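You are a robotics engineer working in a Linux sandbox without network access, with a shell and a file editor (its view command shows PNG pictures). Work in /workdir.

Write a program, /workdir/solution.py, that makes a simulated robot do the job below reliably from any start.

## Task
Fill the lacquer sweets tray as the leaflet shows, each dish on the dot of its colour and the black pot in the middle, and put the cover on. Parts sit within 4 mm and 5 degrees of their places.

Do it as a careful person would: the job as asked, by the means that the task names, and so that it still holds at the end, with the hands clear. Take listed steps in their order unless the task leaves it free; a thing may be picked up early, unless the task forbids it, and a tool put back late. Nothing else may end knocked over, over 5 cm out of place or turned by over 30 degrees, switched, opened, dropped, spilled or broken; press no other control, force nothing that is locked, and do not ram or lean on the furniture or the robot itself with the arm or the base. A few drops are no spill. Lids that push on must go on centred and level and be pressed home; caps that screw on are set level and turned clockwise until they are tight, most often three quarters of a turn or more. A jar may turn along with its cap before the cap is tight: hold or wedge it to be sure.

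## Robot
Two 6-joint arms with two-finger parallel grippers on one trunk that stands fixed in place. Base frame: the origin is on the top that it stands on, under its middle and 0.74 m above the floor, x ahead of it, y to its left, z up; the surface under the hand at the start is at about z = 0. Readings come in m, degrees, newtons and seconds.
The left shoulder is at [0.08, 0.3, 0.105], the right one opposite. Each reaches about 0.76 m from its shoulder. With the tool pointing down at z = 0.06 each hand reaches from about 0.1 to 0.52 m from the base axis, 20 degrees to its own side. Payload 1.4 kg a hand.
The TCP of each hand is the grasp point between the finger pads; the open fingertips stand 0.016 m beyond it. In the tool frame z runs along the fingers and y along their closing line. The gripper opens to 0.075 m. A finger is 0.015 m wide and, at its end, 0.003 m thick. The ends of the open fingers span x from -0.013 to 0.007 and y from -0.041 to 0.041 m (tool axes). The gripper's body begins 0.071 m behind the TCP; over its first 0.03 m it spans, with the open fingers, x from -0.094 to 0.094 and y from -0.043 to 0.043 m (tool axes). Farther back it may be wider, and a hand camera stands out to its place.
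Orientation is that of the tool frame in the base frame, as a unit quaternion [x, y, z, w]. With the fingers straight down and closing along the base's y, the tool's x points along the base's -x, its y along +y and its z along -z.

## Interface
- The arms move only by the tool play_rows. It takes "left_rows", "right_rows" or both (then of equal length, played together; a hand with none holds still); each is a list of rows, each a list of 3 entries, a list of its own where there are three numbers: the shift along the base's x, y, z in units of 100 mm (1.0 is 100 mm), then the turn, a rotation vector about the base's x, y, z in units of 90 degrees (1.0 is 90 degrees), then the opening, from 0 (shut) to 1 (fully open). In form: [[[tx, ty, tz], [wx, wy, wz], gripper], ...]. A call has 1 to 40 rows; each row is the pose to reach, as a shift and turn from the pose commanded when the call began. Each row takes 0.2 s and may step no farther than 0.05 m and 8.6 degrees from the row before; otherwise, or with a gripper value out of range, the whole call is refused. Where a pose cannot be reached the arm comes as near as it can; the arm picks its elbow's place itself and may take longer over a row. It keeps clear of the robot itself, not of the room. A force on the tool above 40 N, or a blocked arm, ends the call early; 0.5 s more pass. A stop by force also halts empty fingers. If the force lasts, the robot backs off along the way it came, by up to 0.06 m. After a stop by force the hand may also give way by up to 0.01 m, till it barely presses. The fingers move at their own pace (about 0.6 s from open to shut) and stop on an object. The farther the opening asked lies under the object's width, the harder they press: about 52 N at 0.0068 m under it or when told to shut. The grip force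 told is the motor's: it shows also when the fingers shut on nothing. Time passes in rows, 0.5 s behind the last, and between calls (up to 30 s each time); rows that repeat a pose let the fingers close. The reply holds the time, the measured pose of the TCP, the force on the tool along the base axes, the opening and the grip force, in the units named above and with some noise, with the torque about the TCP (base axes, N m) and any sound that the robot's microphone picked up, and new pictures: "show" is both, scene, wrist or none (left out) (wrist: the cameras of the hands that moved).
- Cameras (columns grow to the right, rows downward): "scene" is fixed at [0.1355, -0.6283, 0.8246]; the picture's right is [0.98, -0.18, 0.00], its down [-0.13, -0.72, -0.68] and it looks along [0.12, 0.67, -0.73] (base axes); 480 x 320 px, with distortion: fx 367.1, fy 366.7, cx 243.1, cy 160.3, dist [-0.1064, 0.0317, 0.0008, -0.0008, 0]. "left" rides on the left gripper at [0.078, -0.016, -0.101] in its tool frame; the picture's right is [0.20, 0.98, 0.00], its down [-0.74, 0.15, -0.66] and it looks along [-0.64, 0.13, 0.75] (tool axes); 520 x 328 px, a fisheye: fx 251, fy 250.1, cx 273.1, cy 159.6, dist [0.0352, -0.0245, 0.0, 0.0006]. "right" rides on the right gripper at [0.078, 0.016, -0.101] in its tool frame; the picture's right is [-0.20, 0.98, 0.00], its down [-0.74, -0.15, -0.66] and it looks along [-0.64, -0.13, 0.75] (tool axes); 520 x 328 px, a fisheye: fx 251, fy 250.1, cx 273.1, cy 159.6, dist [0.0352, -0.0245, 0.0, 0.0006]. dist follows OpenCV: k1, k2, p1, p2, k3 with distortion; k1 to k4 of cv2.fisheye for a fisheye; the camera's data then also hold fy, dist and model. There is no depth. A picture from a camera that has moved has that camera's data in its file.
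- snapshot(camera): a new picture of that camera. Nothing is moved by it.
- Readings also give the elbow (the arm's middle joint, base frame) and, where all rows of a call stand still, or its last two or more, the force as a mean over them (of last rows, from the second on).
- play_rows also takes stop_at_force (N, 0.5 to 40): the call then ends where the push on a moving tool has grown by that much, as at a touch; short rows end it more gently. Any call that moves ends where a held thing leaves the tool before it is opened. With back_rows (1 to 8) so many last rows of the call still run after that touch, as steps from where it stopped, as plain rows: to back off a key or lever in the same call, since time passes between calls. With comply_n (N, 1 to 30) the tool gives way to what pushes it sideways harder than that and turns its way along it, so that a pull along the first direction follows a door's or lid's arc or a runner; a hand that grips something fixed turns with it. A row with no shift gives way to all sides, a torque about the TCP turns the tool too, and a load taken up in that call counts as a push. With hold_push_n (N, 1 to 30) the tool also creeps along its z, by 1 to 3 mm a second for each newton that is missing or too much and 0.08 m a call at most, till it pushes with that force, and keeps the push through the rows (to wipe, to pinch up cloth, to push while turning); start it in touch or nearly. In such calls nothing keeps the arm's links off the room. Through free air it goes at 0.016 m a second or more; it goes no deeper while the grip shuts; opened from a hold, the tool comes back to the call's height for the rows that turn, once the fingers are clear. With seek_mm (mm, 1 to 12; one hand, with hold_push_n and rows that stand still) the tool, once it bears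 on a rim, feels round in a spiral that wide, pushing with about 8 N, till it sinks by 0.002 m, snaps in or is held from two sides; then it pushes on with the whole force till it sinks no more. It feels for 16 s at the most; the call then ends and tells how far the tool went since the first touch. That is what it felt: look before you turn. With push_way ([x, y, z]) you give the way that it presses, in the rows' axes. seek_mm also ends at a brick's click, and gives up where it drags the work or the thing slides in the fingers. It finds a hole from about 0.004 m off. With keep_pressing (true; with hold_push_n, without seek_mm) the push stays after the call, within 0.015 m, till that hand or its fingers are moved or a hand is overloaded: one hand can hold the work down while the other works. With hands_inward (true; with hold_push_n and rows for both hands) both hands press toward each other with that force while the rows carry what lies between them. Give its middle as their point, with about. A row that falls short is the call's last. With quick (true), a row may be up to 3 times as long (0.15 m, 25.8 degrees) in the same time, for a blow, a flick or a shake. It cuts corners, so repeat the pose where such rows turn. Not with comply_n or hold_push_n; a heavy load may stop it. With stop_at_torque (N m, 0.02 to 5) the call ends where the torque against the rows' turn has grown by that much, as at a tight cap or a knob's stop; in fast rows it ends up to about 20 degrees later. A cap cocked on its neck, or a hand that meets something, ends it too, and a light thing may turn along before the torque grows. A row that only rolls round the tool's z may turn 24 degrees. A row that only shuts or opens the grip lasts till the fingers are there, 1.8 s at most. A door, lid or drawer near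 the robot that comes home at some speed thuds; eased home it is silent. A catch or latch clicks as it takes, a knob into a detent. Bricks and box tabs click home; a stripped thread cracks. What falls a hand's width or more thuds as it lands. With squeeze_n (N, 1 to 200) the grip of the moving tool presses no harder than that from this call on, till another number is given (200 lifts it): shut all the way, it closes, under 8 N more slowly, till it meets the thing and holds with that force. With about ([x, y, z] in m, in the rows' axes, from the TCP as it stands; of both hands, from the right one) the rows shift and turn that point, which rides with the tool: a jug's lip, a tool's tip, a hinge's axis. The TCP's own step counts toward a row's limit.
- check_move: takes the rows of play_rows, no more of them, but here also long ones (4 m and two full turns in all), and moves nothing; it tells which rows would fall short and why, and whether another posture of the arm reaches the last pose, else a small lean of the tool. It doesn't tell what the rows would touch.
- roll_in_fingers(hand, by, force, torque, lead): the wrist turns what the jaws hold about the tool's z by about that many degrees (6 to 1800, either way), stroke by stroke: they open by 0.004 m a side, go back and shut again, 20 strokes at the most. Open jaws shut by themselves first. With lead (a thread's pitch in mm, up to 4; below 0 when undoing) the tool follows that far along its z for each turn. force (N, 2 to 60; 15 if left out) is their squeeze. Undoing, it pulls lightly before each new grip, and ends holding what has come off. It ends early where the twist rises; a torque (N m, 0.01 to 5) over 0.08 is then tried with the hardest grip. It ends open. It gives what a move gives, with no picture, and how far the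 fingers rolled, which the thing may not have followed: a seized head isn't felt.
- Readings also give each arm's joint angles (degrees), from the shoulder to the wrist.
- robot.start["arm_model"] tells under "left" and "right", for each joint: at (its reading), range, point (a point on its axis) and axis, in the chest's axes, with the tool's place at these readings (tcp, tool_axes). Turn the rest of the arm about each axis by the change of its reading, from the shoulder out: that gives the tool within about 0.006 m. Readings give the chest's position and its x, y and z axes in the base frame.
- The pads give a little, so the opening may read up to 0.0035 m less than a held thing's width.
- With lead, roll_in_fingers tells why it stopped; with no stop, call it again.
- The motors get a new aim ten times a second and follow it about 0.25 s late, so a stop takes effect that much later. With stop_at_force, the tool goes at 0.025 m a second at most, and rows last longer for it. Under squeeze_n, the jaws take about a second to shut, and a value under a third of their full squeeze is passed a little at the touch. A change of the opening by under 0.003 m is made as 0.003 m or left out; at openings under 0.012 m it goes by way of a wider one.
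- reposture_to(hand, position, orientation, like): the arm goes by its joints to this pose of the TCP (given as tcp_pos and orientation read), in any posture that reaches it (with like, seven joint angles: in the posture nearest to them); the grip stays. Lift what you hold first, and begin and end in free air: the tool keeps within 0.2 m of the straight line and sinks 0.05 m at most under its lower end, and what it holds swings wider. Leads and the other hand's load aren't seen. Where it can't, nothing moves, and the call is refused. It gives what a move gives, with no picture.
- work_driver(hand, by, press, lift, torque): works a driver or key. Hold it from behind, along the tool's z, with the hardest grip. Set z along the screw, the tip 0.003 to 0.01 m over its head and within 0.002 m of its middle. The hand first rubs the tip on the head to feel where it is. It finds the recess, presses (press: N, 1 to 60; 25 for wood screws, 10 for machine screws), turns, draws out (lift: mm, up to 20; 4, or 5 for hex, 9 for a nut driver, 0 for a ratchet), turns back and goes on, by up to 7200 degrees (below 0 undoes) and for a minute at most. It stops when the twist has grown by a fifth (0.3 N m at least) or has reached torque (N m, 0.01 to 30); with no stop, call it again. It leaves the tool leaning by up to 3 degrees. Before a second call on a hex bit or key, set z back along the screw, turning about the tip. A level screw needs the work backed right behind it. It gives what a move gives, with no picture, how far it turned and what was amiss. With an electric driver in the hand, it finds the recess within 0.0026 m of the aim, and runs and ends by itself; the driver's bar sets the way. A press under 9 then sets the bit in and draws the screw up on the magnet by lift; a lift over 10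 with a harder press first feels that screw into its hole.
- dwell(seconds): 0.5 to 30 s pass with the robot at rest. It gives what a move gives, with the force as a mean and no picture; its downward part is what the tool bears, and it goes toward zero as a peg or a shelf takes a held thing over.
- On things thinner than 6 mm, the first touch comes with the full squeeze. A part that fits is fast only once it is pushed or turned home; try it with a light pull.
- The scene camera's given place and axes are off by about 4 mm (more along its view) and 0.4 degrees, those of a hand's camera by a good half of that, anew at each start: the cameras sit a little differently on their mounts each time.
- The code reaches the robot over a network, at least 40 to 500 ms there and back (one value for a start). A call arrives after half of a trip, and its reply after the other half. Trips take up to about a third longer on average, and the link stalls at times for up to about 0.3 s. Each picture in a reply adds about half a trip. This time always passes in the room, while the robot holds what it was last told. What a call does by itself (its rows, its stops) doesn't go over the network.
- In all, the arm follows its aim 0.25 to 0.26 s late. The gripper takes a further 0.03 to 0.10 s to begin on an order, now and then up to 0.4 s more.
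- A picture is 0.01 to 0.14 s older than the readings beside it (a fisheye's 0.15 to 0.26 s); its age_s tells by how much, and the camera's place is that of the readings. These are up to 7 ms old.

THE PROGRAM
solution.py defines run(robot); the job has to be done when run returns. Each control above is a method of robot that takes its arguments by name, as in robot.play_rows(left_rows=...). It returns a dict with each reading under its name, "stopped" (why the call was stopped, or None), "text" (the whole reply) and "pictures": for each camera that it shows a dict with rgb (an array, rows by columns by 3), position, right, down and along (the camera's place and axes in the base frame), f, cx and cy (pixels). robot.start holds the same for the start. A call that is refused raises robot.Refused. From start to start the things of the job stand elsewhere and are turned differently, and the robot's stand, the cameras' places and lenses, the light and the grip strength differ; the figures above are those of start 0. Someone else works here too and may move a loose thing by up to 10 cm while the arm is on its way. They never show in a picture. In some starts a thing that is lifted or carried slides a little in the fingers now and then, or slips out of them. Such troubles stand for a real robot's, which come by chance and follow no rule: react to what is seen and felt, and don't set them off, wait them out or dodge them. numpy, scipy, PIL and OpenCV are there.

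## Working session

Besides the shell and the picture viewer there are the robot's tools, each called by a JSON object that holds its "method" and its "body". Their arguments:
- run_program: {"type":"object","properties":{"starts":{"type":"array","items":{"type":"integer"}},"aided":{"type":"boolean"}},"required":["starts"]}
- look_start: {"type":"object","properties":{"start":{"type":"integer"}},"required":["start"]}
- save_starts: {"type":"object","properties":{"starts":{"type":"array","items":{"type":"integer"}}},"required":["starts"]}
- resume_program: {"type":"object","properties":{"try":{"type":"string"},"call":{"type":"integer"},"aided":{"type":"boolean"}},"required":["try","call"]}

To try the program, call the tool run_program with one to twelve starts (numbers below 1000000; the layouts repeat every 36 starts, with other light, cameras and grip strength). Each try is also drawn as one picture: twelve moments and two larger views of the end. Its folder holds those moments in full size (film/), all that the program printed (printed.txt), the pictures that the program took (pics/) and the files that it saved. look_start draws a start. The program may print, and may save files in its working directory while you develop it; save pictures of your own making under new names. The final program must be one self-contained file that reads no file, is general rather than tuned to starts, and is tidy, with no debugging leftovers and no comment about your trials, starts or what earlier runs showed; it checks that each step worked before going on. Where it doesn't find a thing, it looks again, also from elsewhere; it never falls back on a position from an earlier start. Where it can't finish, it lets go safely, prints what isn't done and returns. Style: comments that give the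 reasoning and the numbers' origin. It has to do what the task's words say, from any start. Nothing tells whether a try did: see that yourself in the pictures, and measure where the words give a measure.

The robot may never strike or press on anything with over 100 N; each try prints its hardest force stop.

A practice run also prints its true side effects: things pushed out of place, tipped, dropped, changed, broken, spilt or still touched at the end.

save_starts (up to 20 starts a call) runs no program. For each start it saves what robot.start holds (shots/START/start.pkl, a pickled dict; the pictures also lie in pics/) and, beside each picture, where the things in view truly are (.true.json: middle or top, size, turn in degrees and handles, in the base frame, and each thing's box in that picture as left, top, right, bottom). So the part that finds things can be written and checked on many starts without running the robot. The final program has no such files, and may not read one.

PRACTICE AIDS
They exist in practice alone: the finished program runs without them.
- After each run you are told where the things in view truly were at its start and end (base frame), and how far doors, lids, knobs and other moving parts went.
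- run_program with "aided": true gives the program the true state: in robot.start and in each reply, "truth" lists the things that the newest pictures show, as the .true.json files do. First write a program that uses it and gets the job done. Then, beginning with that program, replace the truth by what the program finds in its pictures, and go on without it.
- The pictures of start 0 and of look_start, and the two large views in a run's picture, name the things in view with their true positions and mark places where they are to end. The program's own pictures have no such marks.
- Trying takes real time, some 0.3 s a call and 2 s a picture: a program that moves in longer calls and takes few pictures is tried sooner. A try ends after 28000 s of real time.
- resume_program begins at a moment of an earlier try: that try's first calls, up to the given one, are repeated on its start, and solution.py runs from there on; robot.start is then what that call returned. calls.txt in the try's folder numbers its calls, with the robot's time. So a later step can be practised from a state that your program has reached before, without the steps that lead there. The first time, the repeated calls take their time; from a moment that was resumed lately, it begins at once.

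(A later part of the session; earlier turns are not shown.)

```bash
cd /workdir && ls && wc -l parts/*.py shim.py && cat build.sh sub.py show.sh && cat parts/10_geom.py parts/15_kin.py parts/20_shapes.py
```

```text
build.sh
cases.py
dev.py
dims.py
fits.pkl
fits_cover.pkl
fits_dish.pkl
fits_pot.pkl
fits_tray.pkl
mont.py
parts
parts_v1
pics
runs
shim.py
shots
show.sh
solution.py
src
start0
sub.py
t1.py
t10.py
t11.py
t12.py
t13.py
t14.py
t15.py
t16.py
t17.py
t18.py
t19.py
t2.py
t20.py
t21.py
t22.py
t23.py
t24.py
t25.py
t26.py
t27.py
t3.py
t4.py
t5.py
t6.py
t7.py
t8.py
t9.py
trayT.pkl
truthlib.py
v
  121 parts/10_geom.py
   59 parts/15_kin.py
  206 parts/20_shapes.py
  291 parts/30_vision.py
   88 parts/40_estimate.py
  200 parts/50_arm.py
  202 parts/60_world.py
  187 parts/70_plan.py
  282 parts/80_job.py
   80 shim.py
 1716 total
#!/bin/sh
# build.sh dev | final
cd /workdir; if [ "$1" = final ]; then cat parts/*.py > solution.py; else cat parts/*.py shim.py > solution.py; fi
python3 -c "import ast;ast.parse(open('solution.py').read())" && wc -l solution.py
def sub(f,a,b,n=1):
    f=f if '/' in f or '.' in f else __import__('glob').glob('/workdir/parts/%s*'%f)[0]
    s=open(f).read();assert s.count(a)>=1,(f,a);assert n==0 or s.count(a)==n,(f,a,s.count(a));open(f,'w').write(s.replace(a,b))
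#!/bin/sh
# brief view of a run's print
grep -v -e glance -e settled -e 'in hand' -e '  track' -e 'held vs' -e 'stopped: None' "$@" | cut -c1-190
import itertools

import cv2
import numpy as np
from scipy.spatial import ConvexHull
from scipy.spatial.transform import Rotation

# ---------------------------------------------------------------- geometry
# Poses are 4 x 4 matrices; lengths are in metres and angles in radians.

DEG = np.pi / 180
UP = np.array([0.0, 0.0, 1.0])


def rot_x(a):
    c, s = np.cos(a), np.sin(a)
    return np.array([[1, 0, 0, 0], [0, c, -s, 0], [0, s, c, 0], [0, 0, 0, 1.0]])


def rot_y(a):
    c, s = np.cos(a), np.sin(a)
    return np.array([[c, 0, s, 0], [0, 1, 0, 0], [-s, 0, c, 0], [0, 0, 0, 1.0]])


def rot_z(a):
    c, s = np.cos(a), np.sin(a)
    return np.array([[c, -s, 0, 0], [s, c, 0, 0], [0, 0, 1, 0], [0, 0, 0, 1.0]])


def shift(x=0.0, y=0.0, z=0.0):
    return np.array([[1, 0, 0, x], [0, 1, 0, y], [0, 0, 1, z], [0, 0, 0, 1.0]])


def inv(T):
    out = np.eye(4)
    out[:3, :3] = T[:3, :3].T
    out[:3, 3] = -T[:3, :3].T @ T[:3, 3]
    return out


def to_pose(v):
    """Pose (or stack of poses) from [rotation vector, shift]."""
    v = np.asarray(v, float)
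    T = np.zeros(v.shape[:-1] + (4, 4))
    T[..., :3, :3] = Rotation.from_rotvec(v[..., :3]).as_matrix()
    T[..., :3, 3], T[..., 3, 3] = v[..., 3:], 1
    return T


def to_vector(T):
    return np.concatenate([Rotation.from_matrix(T[..., :3, :3]).as_rotvec(), T[..., :3, 3]], -1)


def apply(T, points):
    return points @ np.swapaxes(T[..., :3, :3], -1, -2) + T[..., None, :3, 3]


def unit(v):
    return v / (np.linalg.norm(v, axis=-1, keepdims=True) + 1e-12)


def wrap(a, period=2 * np.pi):
    return (a + period / 2) % period - period / 2


def yaw_of(T):
    return np.arctan2(T[1, 0] - T[0, 1], T[0, 0] + T[1, 1])


def tilt_of(T):
    return np.arccos(np.clip(T[2, 2], -1, 1))


def levelled(T, z=0.0):
    return shift(T[0, 3], T[1, 3], z) @ rot_z(yaw_of(T))


def spread(tilt, yaw, xy, z):
    """Standard deviations of a pose, given in degrees and millimetres."""
    return np.array([tilt * DEG, tilt * DEG, yaw * DEG, xy / 1000, xy / 1000, z / 1000])


def hexagon(apothem):
    a = np.arange(6) * 60 * DEG
    return np.c_[np.cos(a), np.sin(a)] * apothem / np.cos(30 * DEG)


def at_height(outline, z):
    return np.c_[outline, np.full(len(outline), z)]


class Solid:
    """A convex solid, for sight lines and clearances."""

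    def __init__(self, corners):
        self.corners = np.array(corners, float)
        planes = ConvexHull(self.corners).equations
        self.planes = planes[np.unique(planes.round(5) + 0.0, axis=0, return_index=True)[1]]

    def distance(self, points):
        """Distance from the solid, negative inside; too small near corners, which is safe."""
        return (points @ self.planes[:, :3].T + self.planes[:, 3]).max(-1)

    def hides(self, eye, points, margin):
        """Which sight lines from the eye to the points pass through the solid."""
        a = self.planes[:, :3] @ eye + self.planes[:, 3] - margin
        b = points @ self.planes[:, :3].T + self.planes[:, 3] - margin
        t = a / np.where(np.abs(a - b) < 1e-12, 1e-12, a - b)
        enters = np.where((a > 0) & (b <= 0), t, 0).max(-1)
        leaves = np.where((a <= 0) & (b > 0), t, 1).min(-1)
        return (enters < leaves) & ~((a > 0) & (b > 0)).any(-1)


def prism(outline, bottom, top):
    return Solid(np.vstack([at_height(outline, bottom), at_height(outline, top)]))


def box(x, y, z):
    return Solid(list(itertools.product(x, y, z)))


# ---------------------------------------------------------------- the arms
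# Link lengths are those of robot.start["arm_model"]. Joints here: base yaw, shoulder, elbow,
# wrist pitch, wrist side-swing and roll, the last two being zero with the tool in the arm's plane.

HANDS = ("left", "right")
SIDE = {"left": 1, "right": -1}
UPPER, FOREARM, WRIST, HAND, CRANK, SHOULDER = 0.264, 0.2522, 0.0739, 0.1664, 0.0439, 0.020
ELBOW_BEND = 13.76 * DEG
DOWN = rot_y(np.pi)  # the tool pointing down, with its camera toward -x
# The joints' ranges less a margin for corrections; the elbow also stays short of straight.
LOWEST = np.array([-135, -80, 24, -86, -80, -116]) * DEG
HIGHEST = np.array([135, 112, 168, 87, 80, 116]) * DEG


def foot(hand):
    return np.array([0.06, 0.3 * SIDE[hand], 0.105])


def links(hand, q):
    """Frames at the shoulder, the elbow, the wrist's pitch joint, its cross point and the TCP."""
    shoulder = shift(*foot(hand)) @ rot_z(q[0]) @ shift(SHOULDER)
    elbow = shoulder @ rot_y(q[1]) @ shift(z=UPPER)
    wrist = elbow @ rot_y(q[2] - ELBOW_BEND) @ shift(z=FOREARM)
    cross = wrist @ rot_y(q[3] + ELBOW_BEND) @ shift(z=WRIST)
    return shoulder, elbow, wrist, cross, cross @ rot_x(q[4]) @ rot_z(q[5]) @ shift(CRANK, 0, HAND)


def forward(hand, q):
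    return links(hand, q)[-1]


def joints(hand, T):
    """Elbow-up joint angles for tool poses; beyond the arm's length they leave it straight."""
    x, y, z = np.moveaxis(T[..., :3, 3] - T[..., :3, :3] @ [CRANK, 0, HAND] - foot(hand), -1, 0)
    yaw = np.arctan2(y, x)
    c, s = np.cos(yaw)[..., None], np.sin(yaw)[..., None]
    outward, sideways = c * T[..., 0, :3] + s * T[..., 1, :3], c * T[..., 1, :3] - s * T[..., 0, :3]
    pitch = np.arctan2(outward[..., 2], T[..., 2, 2]) % (2 * np.pi)
    r, z = np.hypot(x, y) - SHOULDER - WRIST * np.sin(pitch), z - WRIST * np.cos(pitch)
    bend = np.arccos(np.clip((r * r + z * z - UPPER ** 2 - FOREARM ** 2) / (2 * UPPER * FOREARM), -1, 1))
    shoulder = np.arctan2(r, z) - np.arctan2(FOREARM * np.sin(bend), UPPER + FOREARM * np.cos(bend))
    elbow = bend + ELBOW_BEND
    swing, roll = -np.arcsin(np.clip(sideways[..., 2], -1, 1)), np.arctan2(sideways[..., 0], sideways[..., 1])
    return np.stack([yaw, shoulder, elbow, pitch - shoulder - elbow, swing, roll], -1)


def to_polar(hand, T):
    """A tool pose as bearing and distance from the arm's foot, height, twist about the vertical
    (counted from the bearing) and two angles of tilt. Straight lines in these keep a load level."""
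    x, y = T[:2, 3] - foot(hand)[:2]
    bearing, twist = np.arctan2(y, x), yaw_of(T @ DOWN)
    return np.r_[bearing, np.hypot(x, y), T[2, 3], wrap(twist - bearing), to_vector(rot_z(-twist) @ T @ DOWN)[:2]]


def from_polar(hand, bearing, distance, z, twist=0.0, tilt_x=0.0, tilt_y=0.0):
    place = shift(*foot(hand)[:2], z) @ rot_z(bearing) @ shift(distance) @ rot_z(twist)
    return place @ to_pose([tilt_x, tilt_y, 0, 0, 0, 0]) @ DOWN


# ---------------------------------------------------------------- the parts
# Every part's frame lies in the middle of its underside. A hexagon has corners on its x axis,
# and a dish has its long side toward +y. Sizes are measured from close views of the parts.

DOTS = ["red", "yellow", "green", "orange", "blue", "white"]  # anticlockwise from the tray's +y
STEPS = ["yellow", "red", "orange", "green", "white", "blue", "pot", "cover"]  # the leaflet's order
FLOOR = 0.0075       # top of the tray's plate; the dishes, the pot and the cover all stand on it
RIM_TOP = 0.0233
DOT_CIRCLE = 0.0582  # from the tray's middle to a dot, which is also the middle of its dish
DISH_TOP, POT_TOP, COVER_TOP, KNOB_TOP = 0.036, 0.056, 0.064, 0.090

COLOURS = DOTS + ["black", "table", "gold", "light", "none"]


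def dish_outline(inset=0.0):
    """94 x 56 mm, with sides at 60 degrees."""
    y, slope = 0.028 - inset, np.tan(30 * DEG)
    middle = 0.047 - 0.028 * slope - inset / np.cos(30 * DEG)
    return np.array([[middle + y * slope, y], [-middle - y * slope, y],
                     [-middle + y * slope, -y], [middle - y * slope, -y]])


def sides(outline):
    """Ends and outward normal of each side of an anticlockwise outline."""
    for a, b in zip(outline, np.roll(outline, -1, 0)):
        yield a, b, unit(np.array([b[1] - a[1], a[0] - b[0], 0.0]))


def along(a, b, step, trim=0.0):
    length = np.linalg.norm(b - a)
    count = max(1, int(round((length - 2 * trim) / step)))
    t = (trim + (np.arange(count) + 0.5) / count * (length - 2 * trim)) / length
    return a + t[:, None] * (b - a)


class Samples:
    """Points on a part's surface, each with the colour that belongs there. A point shows only
    where its `front` faces the eye and its `back`, if it has one, faces away."""

    def __init__(self):
        self.columns = {}

    def add(self, points, colour, weight=1.0, front=UP, back=(0, 0, 0), way=UP, side=UP):
        n = len(points)
        new = dict(point=points, colour=np.full(n, COLOURS.index(colour)), weight=np.full(n, weight))
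        for name, vector in dict(front=front, back=back, way=way, side=side).items():
            new[name] = np.broadcast_to(np.array(vector, float), (n, 3))
        for name, values in new.items():
            self.columns[name] = np.concatenate([self.columns.get(name, values[:0]), values])

    def __getitem__(self, name):
        return self.columns[name]

    def facing(self, eye):
        """Cosine between each front and its sight line; zero where the point does not show."""
        sight = unit(eye[..., None, :] - self["point"])
        shows = (sight * self["back"]).sum(-1) <= 0
        return np.maximum((sight * self["front"]).sum(-1), 0) * shows


class Shape:
    """What a part looks like. Patches (colours on it) and the halo (table around it) find it
    roughly; edges, each with a known colour on one side, then place it to a fraction of a pixel."""

    def __init__(self, outline, height, turns, step):
        self.outline, self.height, self.turns, self.step = outline, height, turns, step
        self.radius = np.linalg.norm(outline, axis=1).max()
        self.solids = [prism(outline, 0, height)]  # what must not be hit
        self.screens = list(self.solids)           # what cannot be seen through
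        self.twins = [np.eye(4)]                   # poses in which it looks nearly the same
        self.patches, self.halo, self.edges = Samples(), Samples(), Samples()

    def line(self, a, b, colour, side, **kind):
        self.edges.add(along(a, b, self.step, 0.002), colour, way=unit(b - a), side=side, **kind)

    def border(self, outline, z, colour, inward, weight=1.0):
        """Edges all round an outline, with the colour inside or outside of it."""
        for a, b, normal in sides(outline):
            self.line(np.r_[a, z], np.r_[b, z], colour, -normal if inward else normal, weight=weight)

    def band(self, outline, z, colour, weight=1.0):
        for a, b, _ in sides(outline):
            self.patches.add(along(np.r_[a, z], np.r_[b, z], 3 * self.step), colour, weight)

    def walls(self, top, colour, levels=(0.3, 0.7), foot=0.5):
        """Upright walls on the outline. Their feet lie in shadow and so count less."""
        faces = list(sides(self.outline))
        for i, (a, b, normal) in enumerate(faces):
            a0, b0, a1, b1 = np.r_[a, 0], np.r_[b, 0], np.r_[a, top], np.r_[b, top]
            way, gap = unit(b0 - a0), 0.005 * normal
            self.line(a1, b1, colour, -normal, back=normal)
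            self.line(a1, b1, "light", -normal, front=normal, weight=0.5)
            self.line(a0, b0, colour, UP, front=normal, weight=foot)
            for low, high, inward, other in ((a0, a1, way, faces[i - 1][2]),
                                             (b0, b1, -way, faces[(i + 1) % len(faces)][2])):
                self.line(low, high, colour, inward, front=normal, back=other, weight=0.7)
            for level in levels:
                points = along(a0, b0, 3 * self.step) + level * top * UP
                self.patches.add(points, colour, front=normal)
            self.halo.add(along(a1, b1, 3 * self.step) + gap, colour, back=normal)
            self.halo.add(along(a0, b0, 3 * self.step) + gap, colour, back=-normal)


def ring_solids(section):
    """A hexagonal ring as six solids, from its section's (apothem, height) corners."""
    return [Solid([(*corner * apothem, z) for corner in (a, b) for apothem, z in section])
            for a, b, _ in sides(hexagon(1.0))]


def dish_shape(colour):
    shape = Shape(dish_outline(), DISH_TOP, 1, 0.003)
    # It is a triangle with one corner cut off, so a third of a turn nearly matches.
    shape.twins = [shift(y=0.001) @ rot_z(a * DEG) @ shift(y=-0.001) for a in (0, 120, 240)]
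    shape.walls(DISH_TOP, colour)
    shape.border(dish_outline(0.0028), DISH_TOP, colour, inward=False)  # the rim's inner edge
    shape.band(dish_outline(0.0014), DISH_TOP, colour)
    shape.band(dish_outline(0.012), DISH_TOP, "none")  # sweets: anything but table or dish
    return shape


def pot_shape():
    shape = Shape(hexagon(0.025), POT_TOP, 6, 0.002)
    shape.walls(POT_TOP, "black", levels=(0.2, 0.5, 0.8))
    shape.band(hexagon(0.012), POT_TOP, "red", 2.0)  # the melon seeds
    return shape


def cover_shape():
    shape = Shape(hexagon(0.0985), COVER_TOP, 6, 0.006)
    shape.walls(COVER_TOP, "red", foot=0.3)
    shape.border(hexagon(0.080), COVER_TOP, "red", inward=False)  # the window
    shape.band(hexagon(0.090), COVER_TOP, "red", 2.0)
    shape.patches.add(at_height(hexagon(0.005), KNOB_TOP), "gold", 2.0)
    for a, b, _ in sides(hexagon(0.060)):
        shape.halo.add(along(np.r_[a, COVER_TOP], np.r_[b, COVER_TOP], 0.02), "red")
    knob = prism(hexagon(0.013), COVER_TOP, KNOB_TOP)
    shape.solids.append(knob)
    shape.screens = [knob] + ring_solids([(0.093, 0), (0.0985, 0), (0.0985, COVER_TOP), (0.080, COVER_TOP)])
    return shape


def tray_shape(filled=()):
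    """The tray; for the rough search its dishes, if it has any yet, count as a part of it."""
    shape = Shape(hexagon(0.1028), FLOOR, 1, 0.005)
    shape.solids.append(prism(hexagon(0.0922), FLOOR, RIM_TOP))
    shape.screens = ring_solids(list(itertools.product((0.0892, 0.0908), (FLOOR, RIM_TOP - 0.001))))
    shape.twins = [rot_z(k * 60 * DEG) for k in range(6)]
    skyline = FLOOR + DISH_TOP if filled else RIM_TOP
    for a, b, normal in sides(shape.outline):
        shape.line(np.r_[a, FLOOR], np.r_[b, FLOOR], "red", -normal, back=normal, weight=1.5)
        shape.line(np.r_[a, 0], np.r_[b, 0], "red", UP, front=normal)
        for z, back in ((skyline, normal), (0, -normal)):
            shape.halo.add(along(np.r_[a, z], np.r_[b, z], 0.015) + 0.006 * normal, "red", back=back)
        ledge = along(np.r_[0.95 * a, FLOOR], np.r_[0.95 * b, FLOOR], 0.015)
        shape.patches.add(ledge, "red", 0.7, back=-normal - 0.3 * UP)
    # The rim has a gold cap shaped like a steep roof: two eaves and a ridge.
    for a, b, normal in sides(hexagon(1.0)):
        for sign, apothem in ((-1, 0.0880), (1, 0.0923)):
            roof, other = (unit(s * normal + 0.45 * UP) for s in (sign, -sign))
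            uphill = UP - 0.45 * sign * normal
            eave = 0.0184 - 0.0006 * sign
            shape.line(np.r_[apothem * a, eave], np.r_[apothem * b, eave], "gold", uphill,
                       front=roof, weight=0.6)
            shape.line(np.r_[0.0904 * a, RIM_TOP], np.r_[0.0904 * b, RIM_TOP], "gold", -uphill,
                       front=roof, back=other, weight=0.7)
    angles = np.arange(20) * 18 * DEG
    ring = np.c_[np.cos(angles), np.sin(angles), 0 * angles]
    for colour in DOTS:
        place = seat(colour)
        centre = place[:3, 3] + 0.0008 * UP
        if colour in filled:
            for a, b, _ in sides(dish_outline(0.0014)):
                shape.patches.add(apply(place, along(np.r_[a, DISH_TOP], np.r_[b, DISH_TOP], 0.012)), colour)
            continue
        shape.patches.add(centre + 0.006 * ring[::4], colour, 2.0)
        shape.patches.add(centre + 0.021 * ring[::2], "red", 0.5)
        if colour != "red":  # the red dot hardly stands out from the lacquer
            shape.edges.add(centre + 0.0135 * ring, "red", way=np.cross(UP, ring), side=ring)
    return shape


def leaflet_shape():
    """An A3 card leaning back by 27 degrees, with its foot along x and its face toward -y."""
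    shape = Shape(np.array([(-0.21, 0), (0.21, 0), (0.21, 0.193), (-0.21, 0.193)]), 0.265, 1, 0.02)
    top = np.array([0, 0.134, 0.265])
    shape.solids = shape.screens = [Solid([*at_height(shape.outline, 0), top + [0.21, 0, 0], top - [0.21, 0, 0]])]
    face, corner = unit(np.cross([1, 0, 0], top)), np.array([0.21, 0, 0])
    for level in (0.03, 0.25, 0.5, 0.75, 0.97):
        shape.patches.add(along(-corner, corner, 0.02) + level * top, "white", 2.0 if level < 0.1 else 1.0, face)
    shape.halo.add(along(-corner, corner, 0.02) - [0, 0.012, 0], "white")
    for sign in (-1, 1):
        shape.halo.add(along(0 * top, 0.5 * top, 0.02) + sign * 1.07 * corner, "white")
    return shape


def seat(name):
    """Where a part belongs, in the tray's frame."""
    if name in DOTS:
        return rot_z(DOTS.index(name) * 60 * DEG) @ shift(0, DOT_CIRCLE, FLOOR)
    return shift(z=FLOOR)


SHAPES = {colour: dish_shape(colour) for colour in DOTS}
SHAPES.update(pot=pot_shape(), cover=cover_shape(), tray=tray_shape(), leaflet=leaflet_shape())
```

```bash
cd /workdir && cat parts/30_vision.py parts/40_estimate.py
```

```text
# ---------------------------------------------------------------- seeing

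TABLE_LOW, TABLE_HIGH = np.array([-0.04, -0.72]), np.array([0.74, 0.72])  # where things can stand


def ramp(value, zero, one):
    return np.clip((value - zero) / (one - zero), 0, 1)


def pick(image, pixels):
    """The image's values at fractional pixel positions."""
    flat = pixels.reshape(-1, 2).astype(np.float32)
    grid = np.zeros((-(-len(flat) // 1024) * 1024, 2), np.float32)  # remap wants a modest 2-D grid
    grid[:len(flat)] = flat
    values = cv2.remap(image, grid.reshape(-1, 1024, 2), None, cv2.INTER_LINEAR)
    return values.reshape(len(grid), -1)[:len(flat)].reshape(pixels.shape[:-1] + image.shape[2:])


def finger(width, sign):
    """One finger in the tool frame: a wedge that leans back toward the wrist's roll axis."""
    corners = [(0.007, 0, 0.016), (-0.003, 0, 0.016), (0.007, 0.003, 0.016), (-0.003, 0.003, 0.016),
               (-0.014, 0, 0.006), (0.022, 0, -0.071), (0.022, 0.019, -0.066),
               (-0.062, 0, -0.062), (-0.045, 0.030, -0.071)]
    return Solid([(x, sign * (width / 2 + y), z) for x, y, z in corners])


class View:
    """One picture, with the camera's pose and a map of how well each pixel matches each colour."""

    TABLE = np.array([100.0, 135.0, 105.0])  # the green top under neutral light
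    RAYS = {}

    def __init__(self, picture):
        self.focus = np.array([picture["f"], picture["fy"]])
        self.centre = np.array([picture["cx"], picture["cy"]])
        self.lens, self.fisheye = np.array(picture["dist"], float), picture["model"] == "fisheye"
        axes = np.array([picture["right"], picture["down"], picture["along"]], float).T
        self.read = shift(*picture["position"])
        self.read[:3, :3] = Rotation.from_matrix(axes).as_matrix()
        self.pose = self.read
        self.hand, self.q = None, None  # the arm that took it, and its joint readings
        self.carried = []               # shape and pose (camera frame) of a part in the fingers
        self.rgb = picture["rgb"].astype(np.float32)
        self.rays = self.pixel_rays()
        self.open = np.ones(self.rgb.shape[:2], np.float32)  # zero where the robot is in the way
        self.open[:3], self.open[-3:], self.open[:, :3], self.open[:, -3:] = 0, 0, 0, 0
        if self.fisheye:
            self.open[self.rays[..., 2] < np.cos(58 * DEG)] = 0  # the lens's dark border

    def project(self, points):
        """Pixels of points in the camera's frame."""
        k = self.lens
        if self.fisheye:
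            radius = np.hypot(points[..., 0], points[..., 1]) + 1e-12
            angle = np.minimum(np.arctan2(radius, points[..., 2]), 1.5)
            s = angle * angle
            bent = angle * (1 + s * (k[0] + s * (k[1] + s * (k[2] + s * k[3]))))
            return points[..., :2] * (bent / radius)[..., None] * self.focus + self.centre
        flat = np.clip(points[..., :2] / np.maximum(points[..., 2:], 1e-3), -1.5, 1.5)
        x, y, s = flat[..., 0], flat[..., 1], (flat ** 2).sum(-1)
        gain = 1 + s * (k[0] + s * (k[1] + s * k[4]))
        return np.stack([x * gain + 2 * k[2] * x * y + k[3] * (s + 2 * x * x),
                         y * gain + 2 * k[3] * x * y + k[2] * (s + 2 * y * y)], -1) * self.focus + self.centre

    def pixel_rays(self):
        key = (*self.focus, *self.centre, *self.lens)
        if key not in self.RAYS:
            height, width = self.rgb.shape[:2]
            pixels = np.dstack(np.meshgrid(np.arange(width), np.arange(height))).reshape(-1, 1, 2)
            K = np.array([[self.focus[0], 0, self.centre[0]], [0, self.focus[1], self.centre[1]], [0, 0, 1]])
            undistort = cv2.fisheye.undistortPoints if self.fisheye else cv2.undistortPoints
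            flat = undistort(pixels.astype(float), K, self.lens).reshape(height, width, 2)
            self.RAYS[key] = unit(np.dstack([flat, np.ones((height, width))]))
        return self.RAYS[key]

    def ground(self, z):
        """Where each pixel's ray meets the level z."""
        rays = self.rays @ self.pose[:3, :3].T
        return self.pose[:2, 3] + rays[..., :2] * (self.pose[2, 3] - z) / np.maximum(-rays[..., 2:], 1e-3)

    def mask(self, solid, T, grow):
        """Pixels covered by a solid at the pose T in the camera's frame."""
        corners = apply(T, solid.corners)
        t = np.linspace(0, 1, 7)[:, None, None, None]
        points = (corners[:, None] * t + corners[None] * (1 - t)).reshape(-1, 3)  # edges look curved
        points = points[points[:, 2] > 0.01]
        covered = np.zeros(self.open.shape, np.uint8)
        if len(points) > 2:
            hull = cv2.convexHull(self.project(points).round().astype(np.int32))
            cv2.fillConvexPoly(covered, hull, 1)
            if grow:
                cv2.polylines(covered, [hull], True, 1, 2 * grow)
        return covered > 0

    def classify(self):
        """Balance the colours on the table, then rate each pixel. Glare only adds white, so
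        hue is trusted more than saturation or brightness."""
        smooth = cv2.GaussianBlur(self.rgb, (0, 0), 0.7)
        ground = self.ground(0)
        on_top = (np.abs(ground - [0.33, 0]) < [0.33, 0.65]).all(-1) & (self.open > 0)
        share = smooth / (smooth.sum(-1, keepdims=True) + 1)
        greenish = (on_top & (share[..., 1] > share[..., 0] + 0.02) & (share[..., 1] > share[..., 2] + 0.03)
                    & (share[..., 0] > 0.24) & (smooth[..., 1] > 45))
        top = np.median(smooth[greenish], 0) if greenish.sum() > 500 else self.TABLE
        gain = (self.TABLE / top).astype(np.float32)
        self.image = smooth * gain
        hsv = cv2.cvtColor(cv2.GaussianBlur(self.rgb, (0, 0), 1.0) * gain, cv2.COLOR_RGB2HSV)
        hue, sat, value = hsv[..., 0], hsv[..., 1], hsv[..., 2] / self.TABLE[1]

        def near(centre, full, none):
            return ramp(np.abs(wrap(hue - centre, 360)), none, full)

        vivid = ramp(sat * value, 0.06, 0.13)
        maps = dict(
            red=near(357, 12, 22) * ramp(sat, 0.15, 0.40) * vivid,
            yellow=near(50, 9, 19) * ramp(sat, 0.25, 0.50) * vivid,
            green=near(140, 25, 40) * ramp(sat, 0.33, 0.52) * vivid,
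            orange=near(23, 8, 16) * ramp(sat, 0.25, 0.50) * vivid,
            blue=near(213, 20, 40) * ramp(sat, 0.25, 0.50) * vivid,
            white=ramp(sat, 0.20, 0.10) * ramp(value, 0.35, 0.55),
            black=ramp(value, 0.45, 0.25) * ramp(sat * value, 0.16, 0.09),
            table=near(128, 25, 45) * ramp(sat, 0.06, 0.14) * ramp(sat, 0.52, 0.38) * ramp(value, 0.2, 0.35),
            gold=near(38, 14, 30) * ramp(sat, 0.25, 0.50) * vivid,
            light=np.log(value + 0.1))
        maps["none"] = 1 - np.maximum(maps["table"], maps["black"] * 0.5)
        self.maps = np.stack([maps[colour] for colour in COLOURS]).astype(np.float32)
        return self

    def rate(self, colour, pixels):
        """How well each pixel matches the colour that goes with it."""
        height, width = self.open.shape
        stacked = np.clip(pixels, 0, [width - 1, height - 1])
        stacked[..., 1] += colour * height
        return pick(self.maps.reshape(-1, width), stacked)

    def shows(self, points, others):
        """Which points (in the camera's frame) are in the picture and not behind other things."""
        shows = pick(self.open, self.project(points)) > 0.99
        for shape, T in others:
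            back = inv(T)
            for solid in shape.screens:  # slightly shrunk, so that nothing hides its own edges
                shows &= ~solid.hides(back[:3, 3], apply(back, points), -0.0003)
        return shows


def match(view, shape, poses):
    """How well a part at each of these poses (camera frame) explains the colours, from 0 to 1.
    Hidden points count as a little evidence against, so that nothing is found where it cannot be seen."""
    eyes = -np.einsum("nij,ni->nj", poses[:, :3, :3], poses[:, :3, 3])
    score = 1
    for samples in (shape.patches, shape.halo):
        pixels = view.project(apply(poses, samples["point"]))
        weight = samples.facing(eyes) * samples["weight"]
        rating, shown = view.rate(samples["colour"], pixels), pick(view.open, pixels)
        if samples is shape.halo:
            rating = 0.5 * (1 - rating) + 0.5 * view.rate(COLOURS.index("table"), pixels)
        score = score * (weight * shown * rating).sum(1) / ((weight * (0.8 * shown + 0.2)).sum(1) + 1e-9)
    return score


def search(view, shape, seeds, scatter, rng):
    """Best pose near the seeds: keep the best, scatter copies of them ever less, and repeat."""
    poses = np.array(seeds)
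    for narrowing in (1, 0.7, 0.5, 0.3, 0.2, 0.1):
        copies = poses[rng.integers(len(poses), size=max(500, 2 * len(poses)))]
        copies[::3] = copies[::3] @ rng.choice(shape.twins, len(copies[::3]))
        copies = copies @ to_pose(rng.normal(size=(len(copies), 6)) * scatter * narrowing)
        poses = np.concatenate([poses, copies])
        scores = match(view, shape, poses)
        poses = poses[np.argsort(-scores)[:25]]
    return poses[0], scores.max()


class Fit:
    """A pose in the camera's frame, its information matrix (part's frame), the share of the
    visible edges that the picture bears out, and their summed weight."""

    def __init__(self, pose, information, support, amount):
        self.pose, self.information, self.support, self.amount = pose, information, support, amount
        self.match = 0.0

    def merit(self):
        """Colours and edges both have to agree, on enough of the part."""
        return self.match * self.support * min(1.0, self.amount / 40)


def visible_edges(view, group, T, others):
    """The edge points of a group that show: place, pixel, direction and normal in the picture
    (toward the side of known colour), colour and weight."""
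    rows, screens = [], list(others) + [(shape, T @ place) for shape, place, _ in group]
    for shape, place, trust in group:
        edges, P = shape.edges, T @ place
        points, eye = apply(P, edges["point"]), inv(P)[:3, 3]
        facing = edges.facing(eye)
        keep = facing > 0.03
        keep[keep] = view.shows(points[keep], screens)
        pixels = view.project(points[keep])
        way, side = (view.project(points[keep] + 0.001 * edges[name][keep] @ P[:3, :3].T) - pixels
                     for name in ("way", "side"))
        normal = unit(way)[:, ::-1] * [1, -1]
        normal *= np.sign((normal * side).sum(1))[:, None]
        # Glossy walls seen at a grazing angle mirror their surroundings.
        weight = trust * edges["weight"][keep] * ramp(facing[keep], 0, 0.3)
        rows.append((apply(place, edges["point"][keep]), pixels, way, normal, edges["colour"][keep], weight))
    return [np.concatenate(column) for column in zip(*rows)]


def colour_steps(view, pixels, way, normal, colour, reach):
    """Where along each normal the colour changes fastest, and how much each such step looks
    like the edge: it has to be clear and to have the part's colour on the right side, with
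    another colour or a darker shade of it on the other."""
    offsets = np.arange(-reach - 2.5, reach + 2.6, 0.5)
    line = pixels[:, None] + offsets[:, None] * normal[:, None]
    profile = sum(pick(view.image, line + t * way[:, None]) for t in (-1, 0, 1)) / 3
    rating, light = view.rate(colour[:, None], line), view.rate(COLOURS.index("light"), line)
    step = np.linalg.norm(profile[:, 5:-3] - profile[:, 3:-5], axis=-1)
    left, mid, right = step[:, :-2], step[:, 1:-1], step[:, 2:]
    peak = (mid >= left) & (mid > right)
    where = offsets[5:-5] + 0.25 * (left - right) / np.minimum(left - 2 * mid + right, -1e-6) * peak
    inside, outside = np.s_[:, 9:-1], np.s_[:, 1:-9]
    right_way = np.maximum(ramp(rating[inside] - rating[outside], 0.0, 0.35),
                           ramp(rating[inside], 0.2, 0.8) * ramp(light[inside] - light[outside], 0.05, 0.25))
    return where, peak * ramp(mid, 2, 9) * (0.05 + 0.95 * right_way) * pick(view.open, line[:, 5:-5])


def fit_edges(view, group, start, prior, sigma, others=(), reaches=(8, 6, 4, 3, 2.5, 2.5)):
    """Fit a rigid group of (shape, pose in the group, weight) to the picture's edges.

    All colour steps within reach pull on an edge point, nearer ones more, and the reach shrinks
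    as the pose settles. `prior` with `sigma` holds what the picture does not tell."""
    T = start
    for reach in reaches:
        points, pixels, way, normal, colour, weight = visible_edges(view, group, T, others)
        if len(points) < 12:
            return Fit(T, np.zeros((6, 6)), 0.0, 0.0)
        where, strength = colour_steps(view, pixels, way, normal, colour, reach)
        moved = T @ to_pose(1e-4 * np.eye(6))
        slopes = ((view.project(apply(moved, points)) - pixels) * normal).sum(-1).T / 1e-4
        change, pull = np.zeros(6), np.diag(sigma ** -2.0)
        off_prior = to_vector(inv(prior) @ T)
        for width in np.linspace(reach / 2, reach / 3, 4):
            miss = where - (slopes @ change)[:, None]
            belief = strength * np.exp(-0.5 * (miss / width) ** 2)
            belief /= belief.sum(1, keepdims=True) + 0.15
            # Neighbouring points err together, so each counts as good to only 1.5 px.
            information = (slopes.T * weight * belief.sum(1)) @ slopes / 1.5 ** 2
            gradient = slopes.T @ (weight * (belief * where).sum(1)) / 1.5 ** 2
            change = np.linalg.solve(information + pull, gradient - pull @ off_prior)
        T = T @ to_pose(change)
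    agrees = (strength * (np.abs(miss) < 1.2)).max(1)
    return Fit(T, information, (agrees * weight).sum() / weight.sum(), (agrees * weight).sum())


def fit_in_hand(view, name, tool, seen, fresh):
    """Fit a held part that was last seen at this pose; `tool` is the tool's pose (both in the
    camera's frame). The jaws let it slide only along their faces. Against a background of its own
    colour few of its edges show, so a slide is believed only if it explains clearly more of them."""
    place = inv(tool) @ seen
    group = [(SHAPES[name], place, 1.0)]
    twist = 4 if name == "cover" else 1.2 if fresh else 0.4  # the knob is round
    sliding = np.r_[np.array([twist, 10, twist]) * DEG, 0.008, 0.0025 if fresh else 0.0004, 0.008]
    best = fit_edges(view, group, tool, tool, sliding if fresh else spread(0.3, 0.3, 0.3, 0.3))
    if best.support < 0.8:
        starts = [shift(x, 0, z) @ rot_y(a * DEG) for x, z, a in
                  [(0, 0, 0), (0, 0.006, 0), (0, 0.012, 0), (0.007, 0.003, 0), (-0.007, 0.003, 0),
                   (0, 0.003, 10), (0, 0.003, -10), (0, 0.003, 22), (0, 0.003, -22)]]
        slid = max((fit_edges(view, group, tool @ start, tool @ start, sliding) for start in starts),
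                   key=lambda fit: fit.support)
        if slid.support > 1.15 * best.support + 0.02:
            best = slid
    best.pose = best.pose @ place
    return best


def blobs(view, name, ignore):
    """Likely places of a part: for each blob of its colour, the points of the table under it."""
    colour = {"pot": "black", "cover": "red", "tray": "red"}.get(name, name)
    shape = SHAPES[name]
    ground = view.ground(0.6 * shape.height)
    inside = ((ground > TABLE_LOW) & (ground < TABLE_HIGH)).all(-1)
    mask = (view.maps[COLOURS.index(colour)] > 0.5) & (view.open > 0) & inside & ~ignore
    joined = cv2.morphologyEx(mask.astype(np.uint8), cv2.MORPH_CLOSE, np.ones((5, 5), np.uint8))
    count, labels, stats, _ = cv2.connectedComponentsWithStats(joined)
    found = []
    for label in 1 + np.argsort(-stats[1:, cv2.CC_STAT_AREA])[:5]:
        points = ground[labels == label]
        if len(points) >= 15 and np.ptp(points, axis=0).max() > 0.6 * shape.radius:
            found.append(points)
    return found


# ---------------------------------------------------------------- where things truly are


class Estimate:
    """Kalman filter over the arms' errors and the places of the things that lie flat on the table.

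    The joint readings are off by some degrees, so every fitted part also calibrates the arm that
    saw it. Per arm the state holds constant joint offsets, offsets that hold only near the present
    posture (play and sag), and the camera's slip on its mount; per part x, y and yaw."""

    STEADY = np.array([1.2, 1.2, 1.2, 1.5, 1.8, 3.5]) * DEG
    PASSING = np.array([0.25, 0.35, 0.35, 0.35, 0.3, 0.3]) * DEG
    SLOTS = {name: 36 + 3 * i for i, name in enumerate(STEPS + ["tray"])}

    def __init__(self, mounts):
        self.mounts = mounts
        arm = np.r_[self.STEADY, self.PASSING, spread(0.25, 0.25, 1.5, 1.5)]
        self.x = np.zeros(36 + 3 * len(self.SLOTS))
        self.P = np.diag(np.r_[arm, arm, np.ones(3 * len(self.SLOTS))] ** 2)
        self.posture = {hand: np.zeros(6) for hand in HANDS}

    def offsets(self, hand, x=None):
        i, x = 18 * HANDS.index(hand), self.x if x is None else x
        return x[i:i + 6] + x[i + 6:i + 12]

    def mount(self, hand, x=None):
        i, x = 18 * HANDS.index(hand), self.x if x is None else x
        return self.mounts[hand] @ to_pose(x[i + 12:i + 18])

    def camera(self, hand, q, x=None):
        return forward(hand, q + self.offsets(hand, x)) @ self.mount(hand, x)

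    def part(self, name, x=None):
        i, x = self.SLOTS[name], self.x if x is None else x
        return shift(x[i], x[i + 1]) @ rot_z(x[i + 2])

    def arrive(self, hand, q):
        """The farther the arm has moved, the less of its passing error stays."""
        kept = 0.9 * np.exp(-np.abs(q - self.posture[hand]).max() / (50 * DEG))
        self.posture[hand] = q
        rows = 18 * HANDS.index(hand) + np.arange(6, 12)
        self.x[rows] *= kept
        self.P[rows] *= kept
        self.P[:, rows] *= kept
        self.P[rows, rows] += (1 - kept ** 2) * self.PASSING ** 2

    def put(self, name, T):
        """Start a part afresh at about this pose."""
        rows = self.SLOTS[name] + np.arange(3)
        self.x[rows] = T[0, 3], T[1, 3], yaw_of(T)
        self.P[rows], self.P[:, rows] = 0, 0
        self.P[rows, rows] = 0.05 ** 2, 0.05 ** 2, 0.3 ** 2

    def loosen(self, name):
        """Allow for a part having been nudged."""
        rows = self.SLOTS[name] + np.arange(3)
        self.P[rows, rows] += 0.002 ** 2, 0.002 ** 2, DEG ** 2

    def observe(self, name, hand, q, fit):
        """Take in a fit, unless it contradicts the state; tell whether it was taken."""
        noise = 4 * np.linalg.inv(fit.information + np.eye(6)) + np.diag(spread(0.4, 0.2, 0.3, 0.4) ** 2)
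        if name != "tray":  # small parts give their distance less surely
            sight = unit(inv(fit.pose)[:3, 3])
            noise[3:, 3:] += np.outer(sight, sight) * (0.012 * np.linalg.norm(fit.pose[:3, 3])) ** 2
        seen = fit.pose @ nearest_turn(name, fit.pose, inv(self.camera(hand, q)) @ self.part(name))

        def miss(x):
            return to_vector(inv(seen) @ inv(self.camera(hand, q, x)) @ self.part(name, x))

        residual, H = miss(self.x), np.zeros((6, len(self.x)))
        for i in np.r_[18 * HANDS.index(hand) + np.arange(18), self.SLOTS[name] + np.arange(3)]:
            H[:, i] = (miss(self.x + 1e-5 * np.eye(len(self.x))[i]) - residual) / 1e-5
        S = H @ self.P @ H.T + noise
        if residual @ np.linalg.solve(S, residual) > 30:  # six degrees of freedom
            return False
        gain = np.linalg.solve(S, H @ self.P).T
        self.x -= gain @ residual
        self.P -= gain @ S @ gain.T
        return True


def nearest_turn(name, T, goal):
    """The turn of a symmetric part that brings its pose T nearest to the goal."""
    period = 2 * np.pi / SHAPES[name].turns
    angle = yaw_of(inv(T) @ goal)
    return rot_z(angle - wrap(angle, period))
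```

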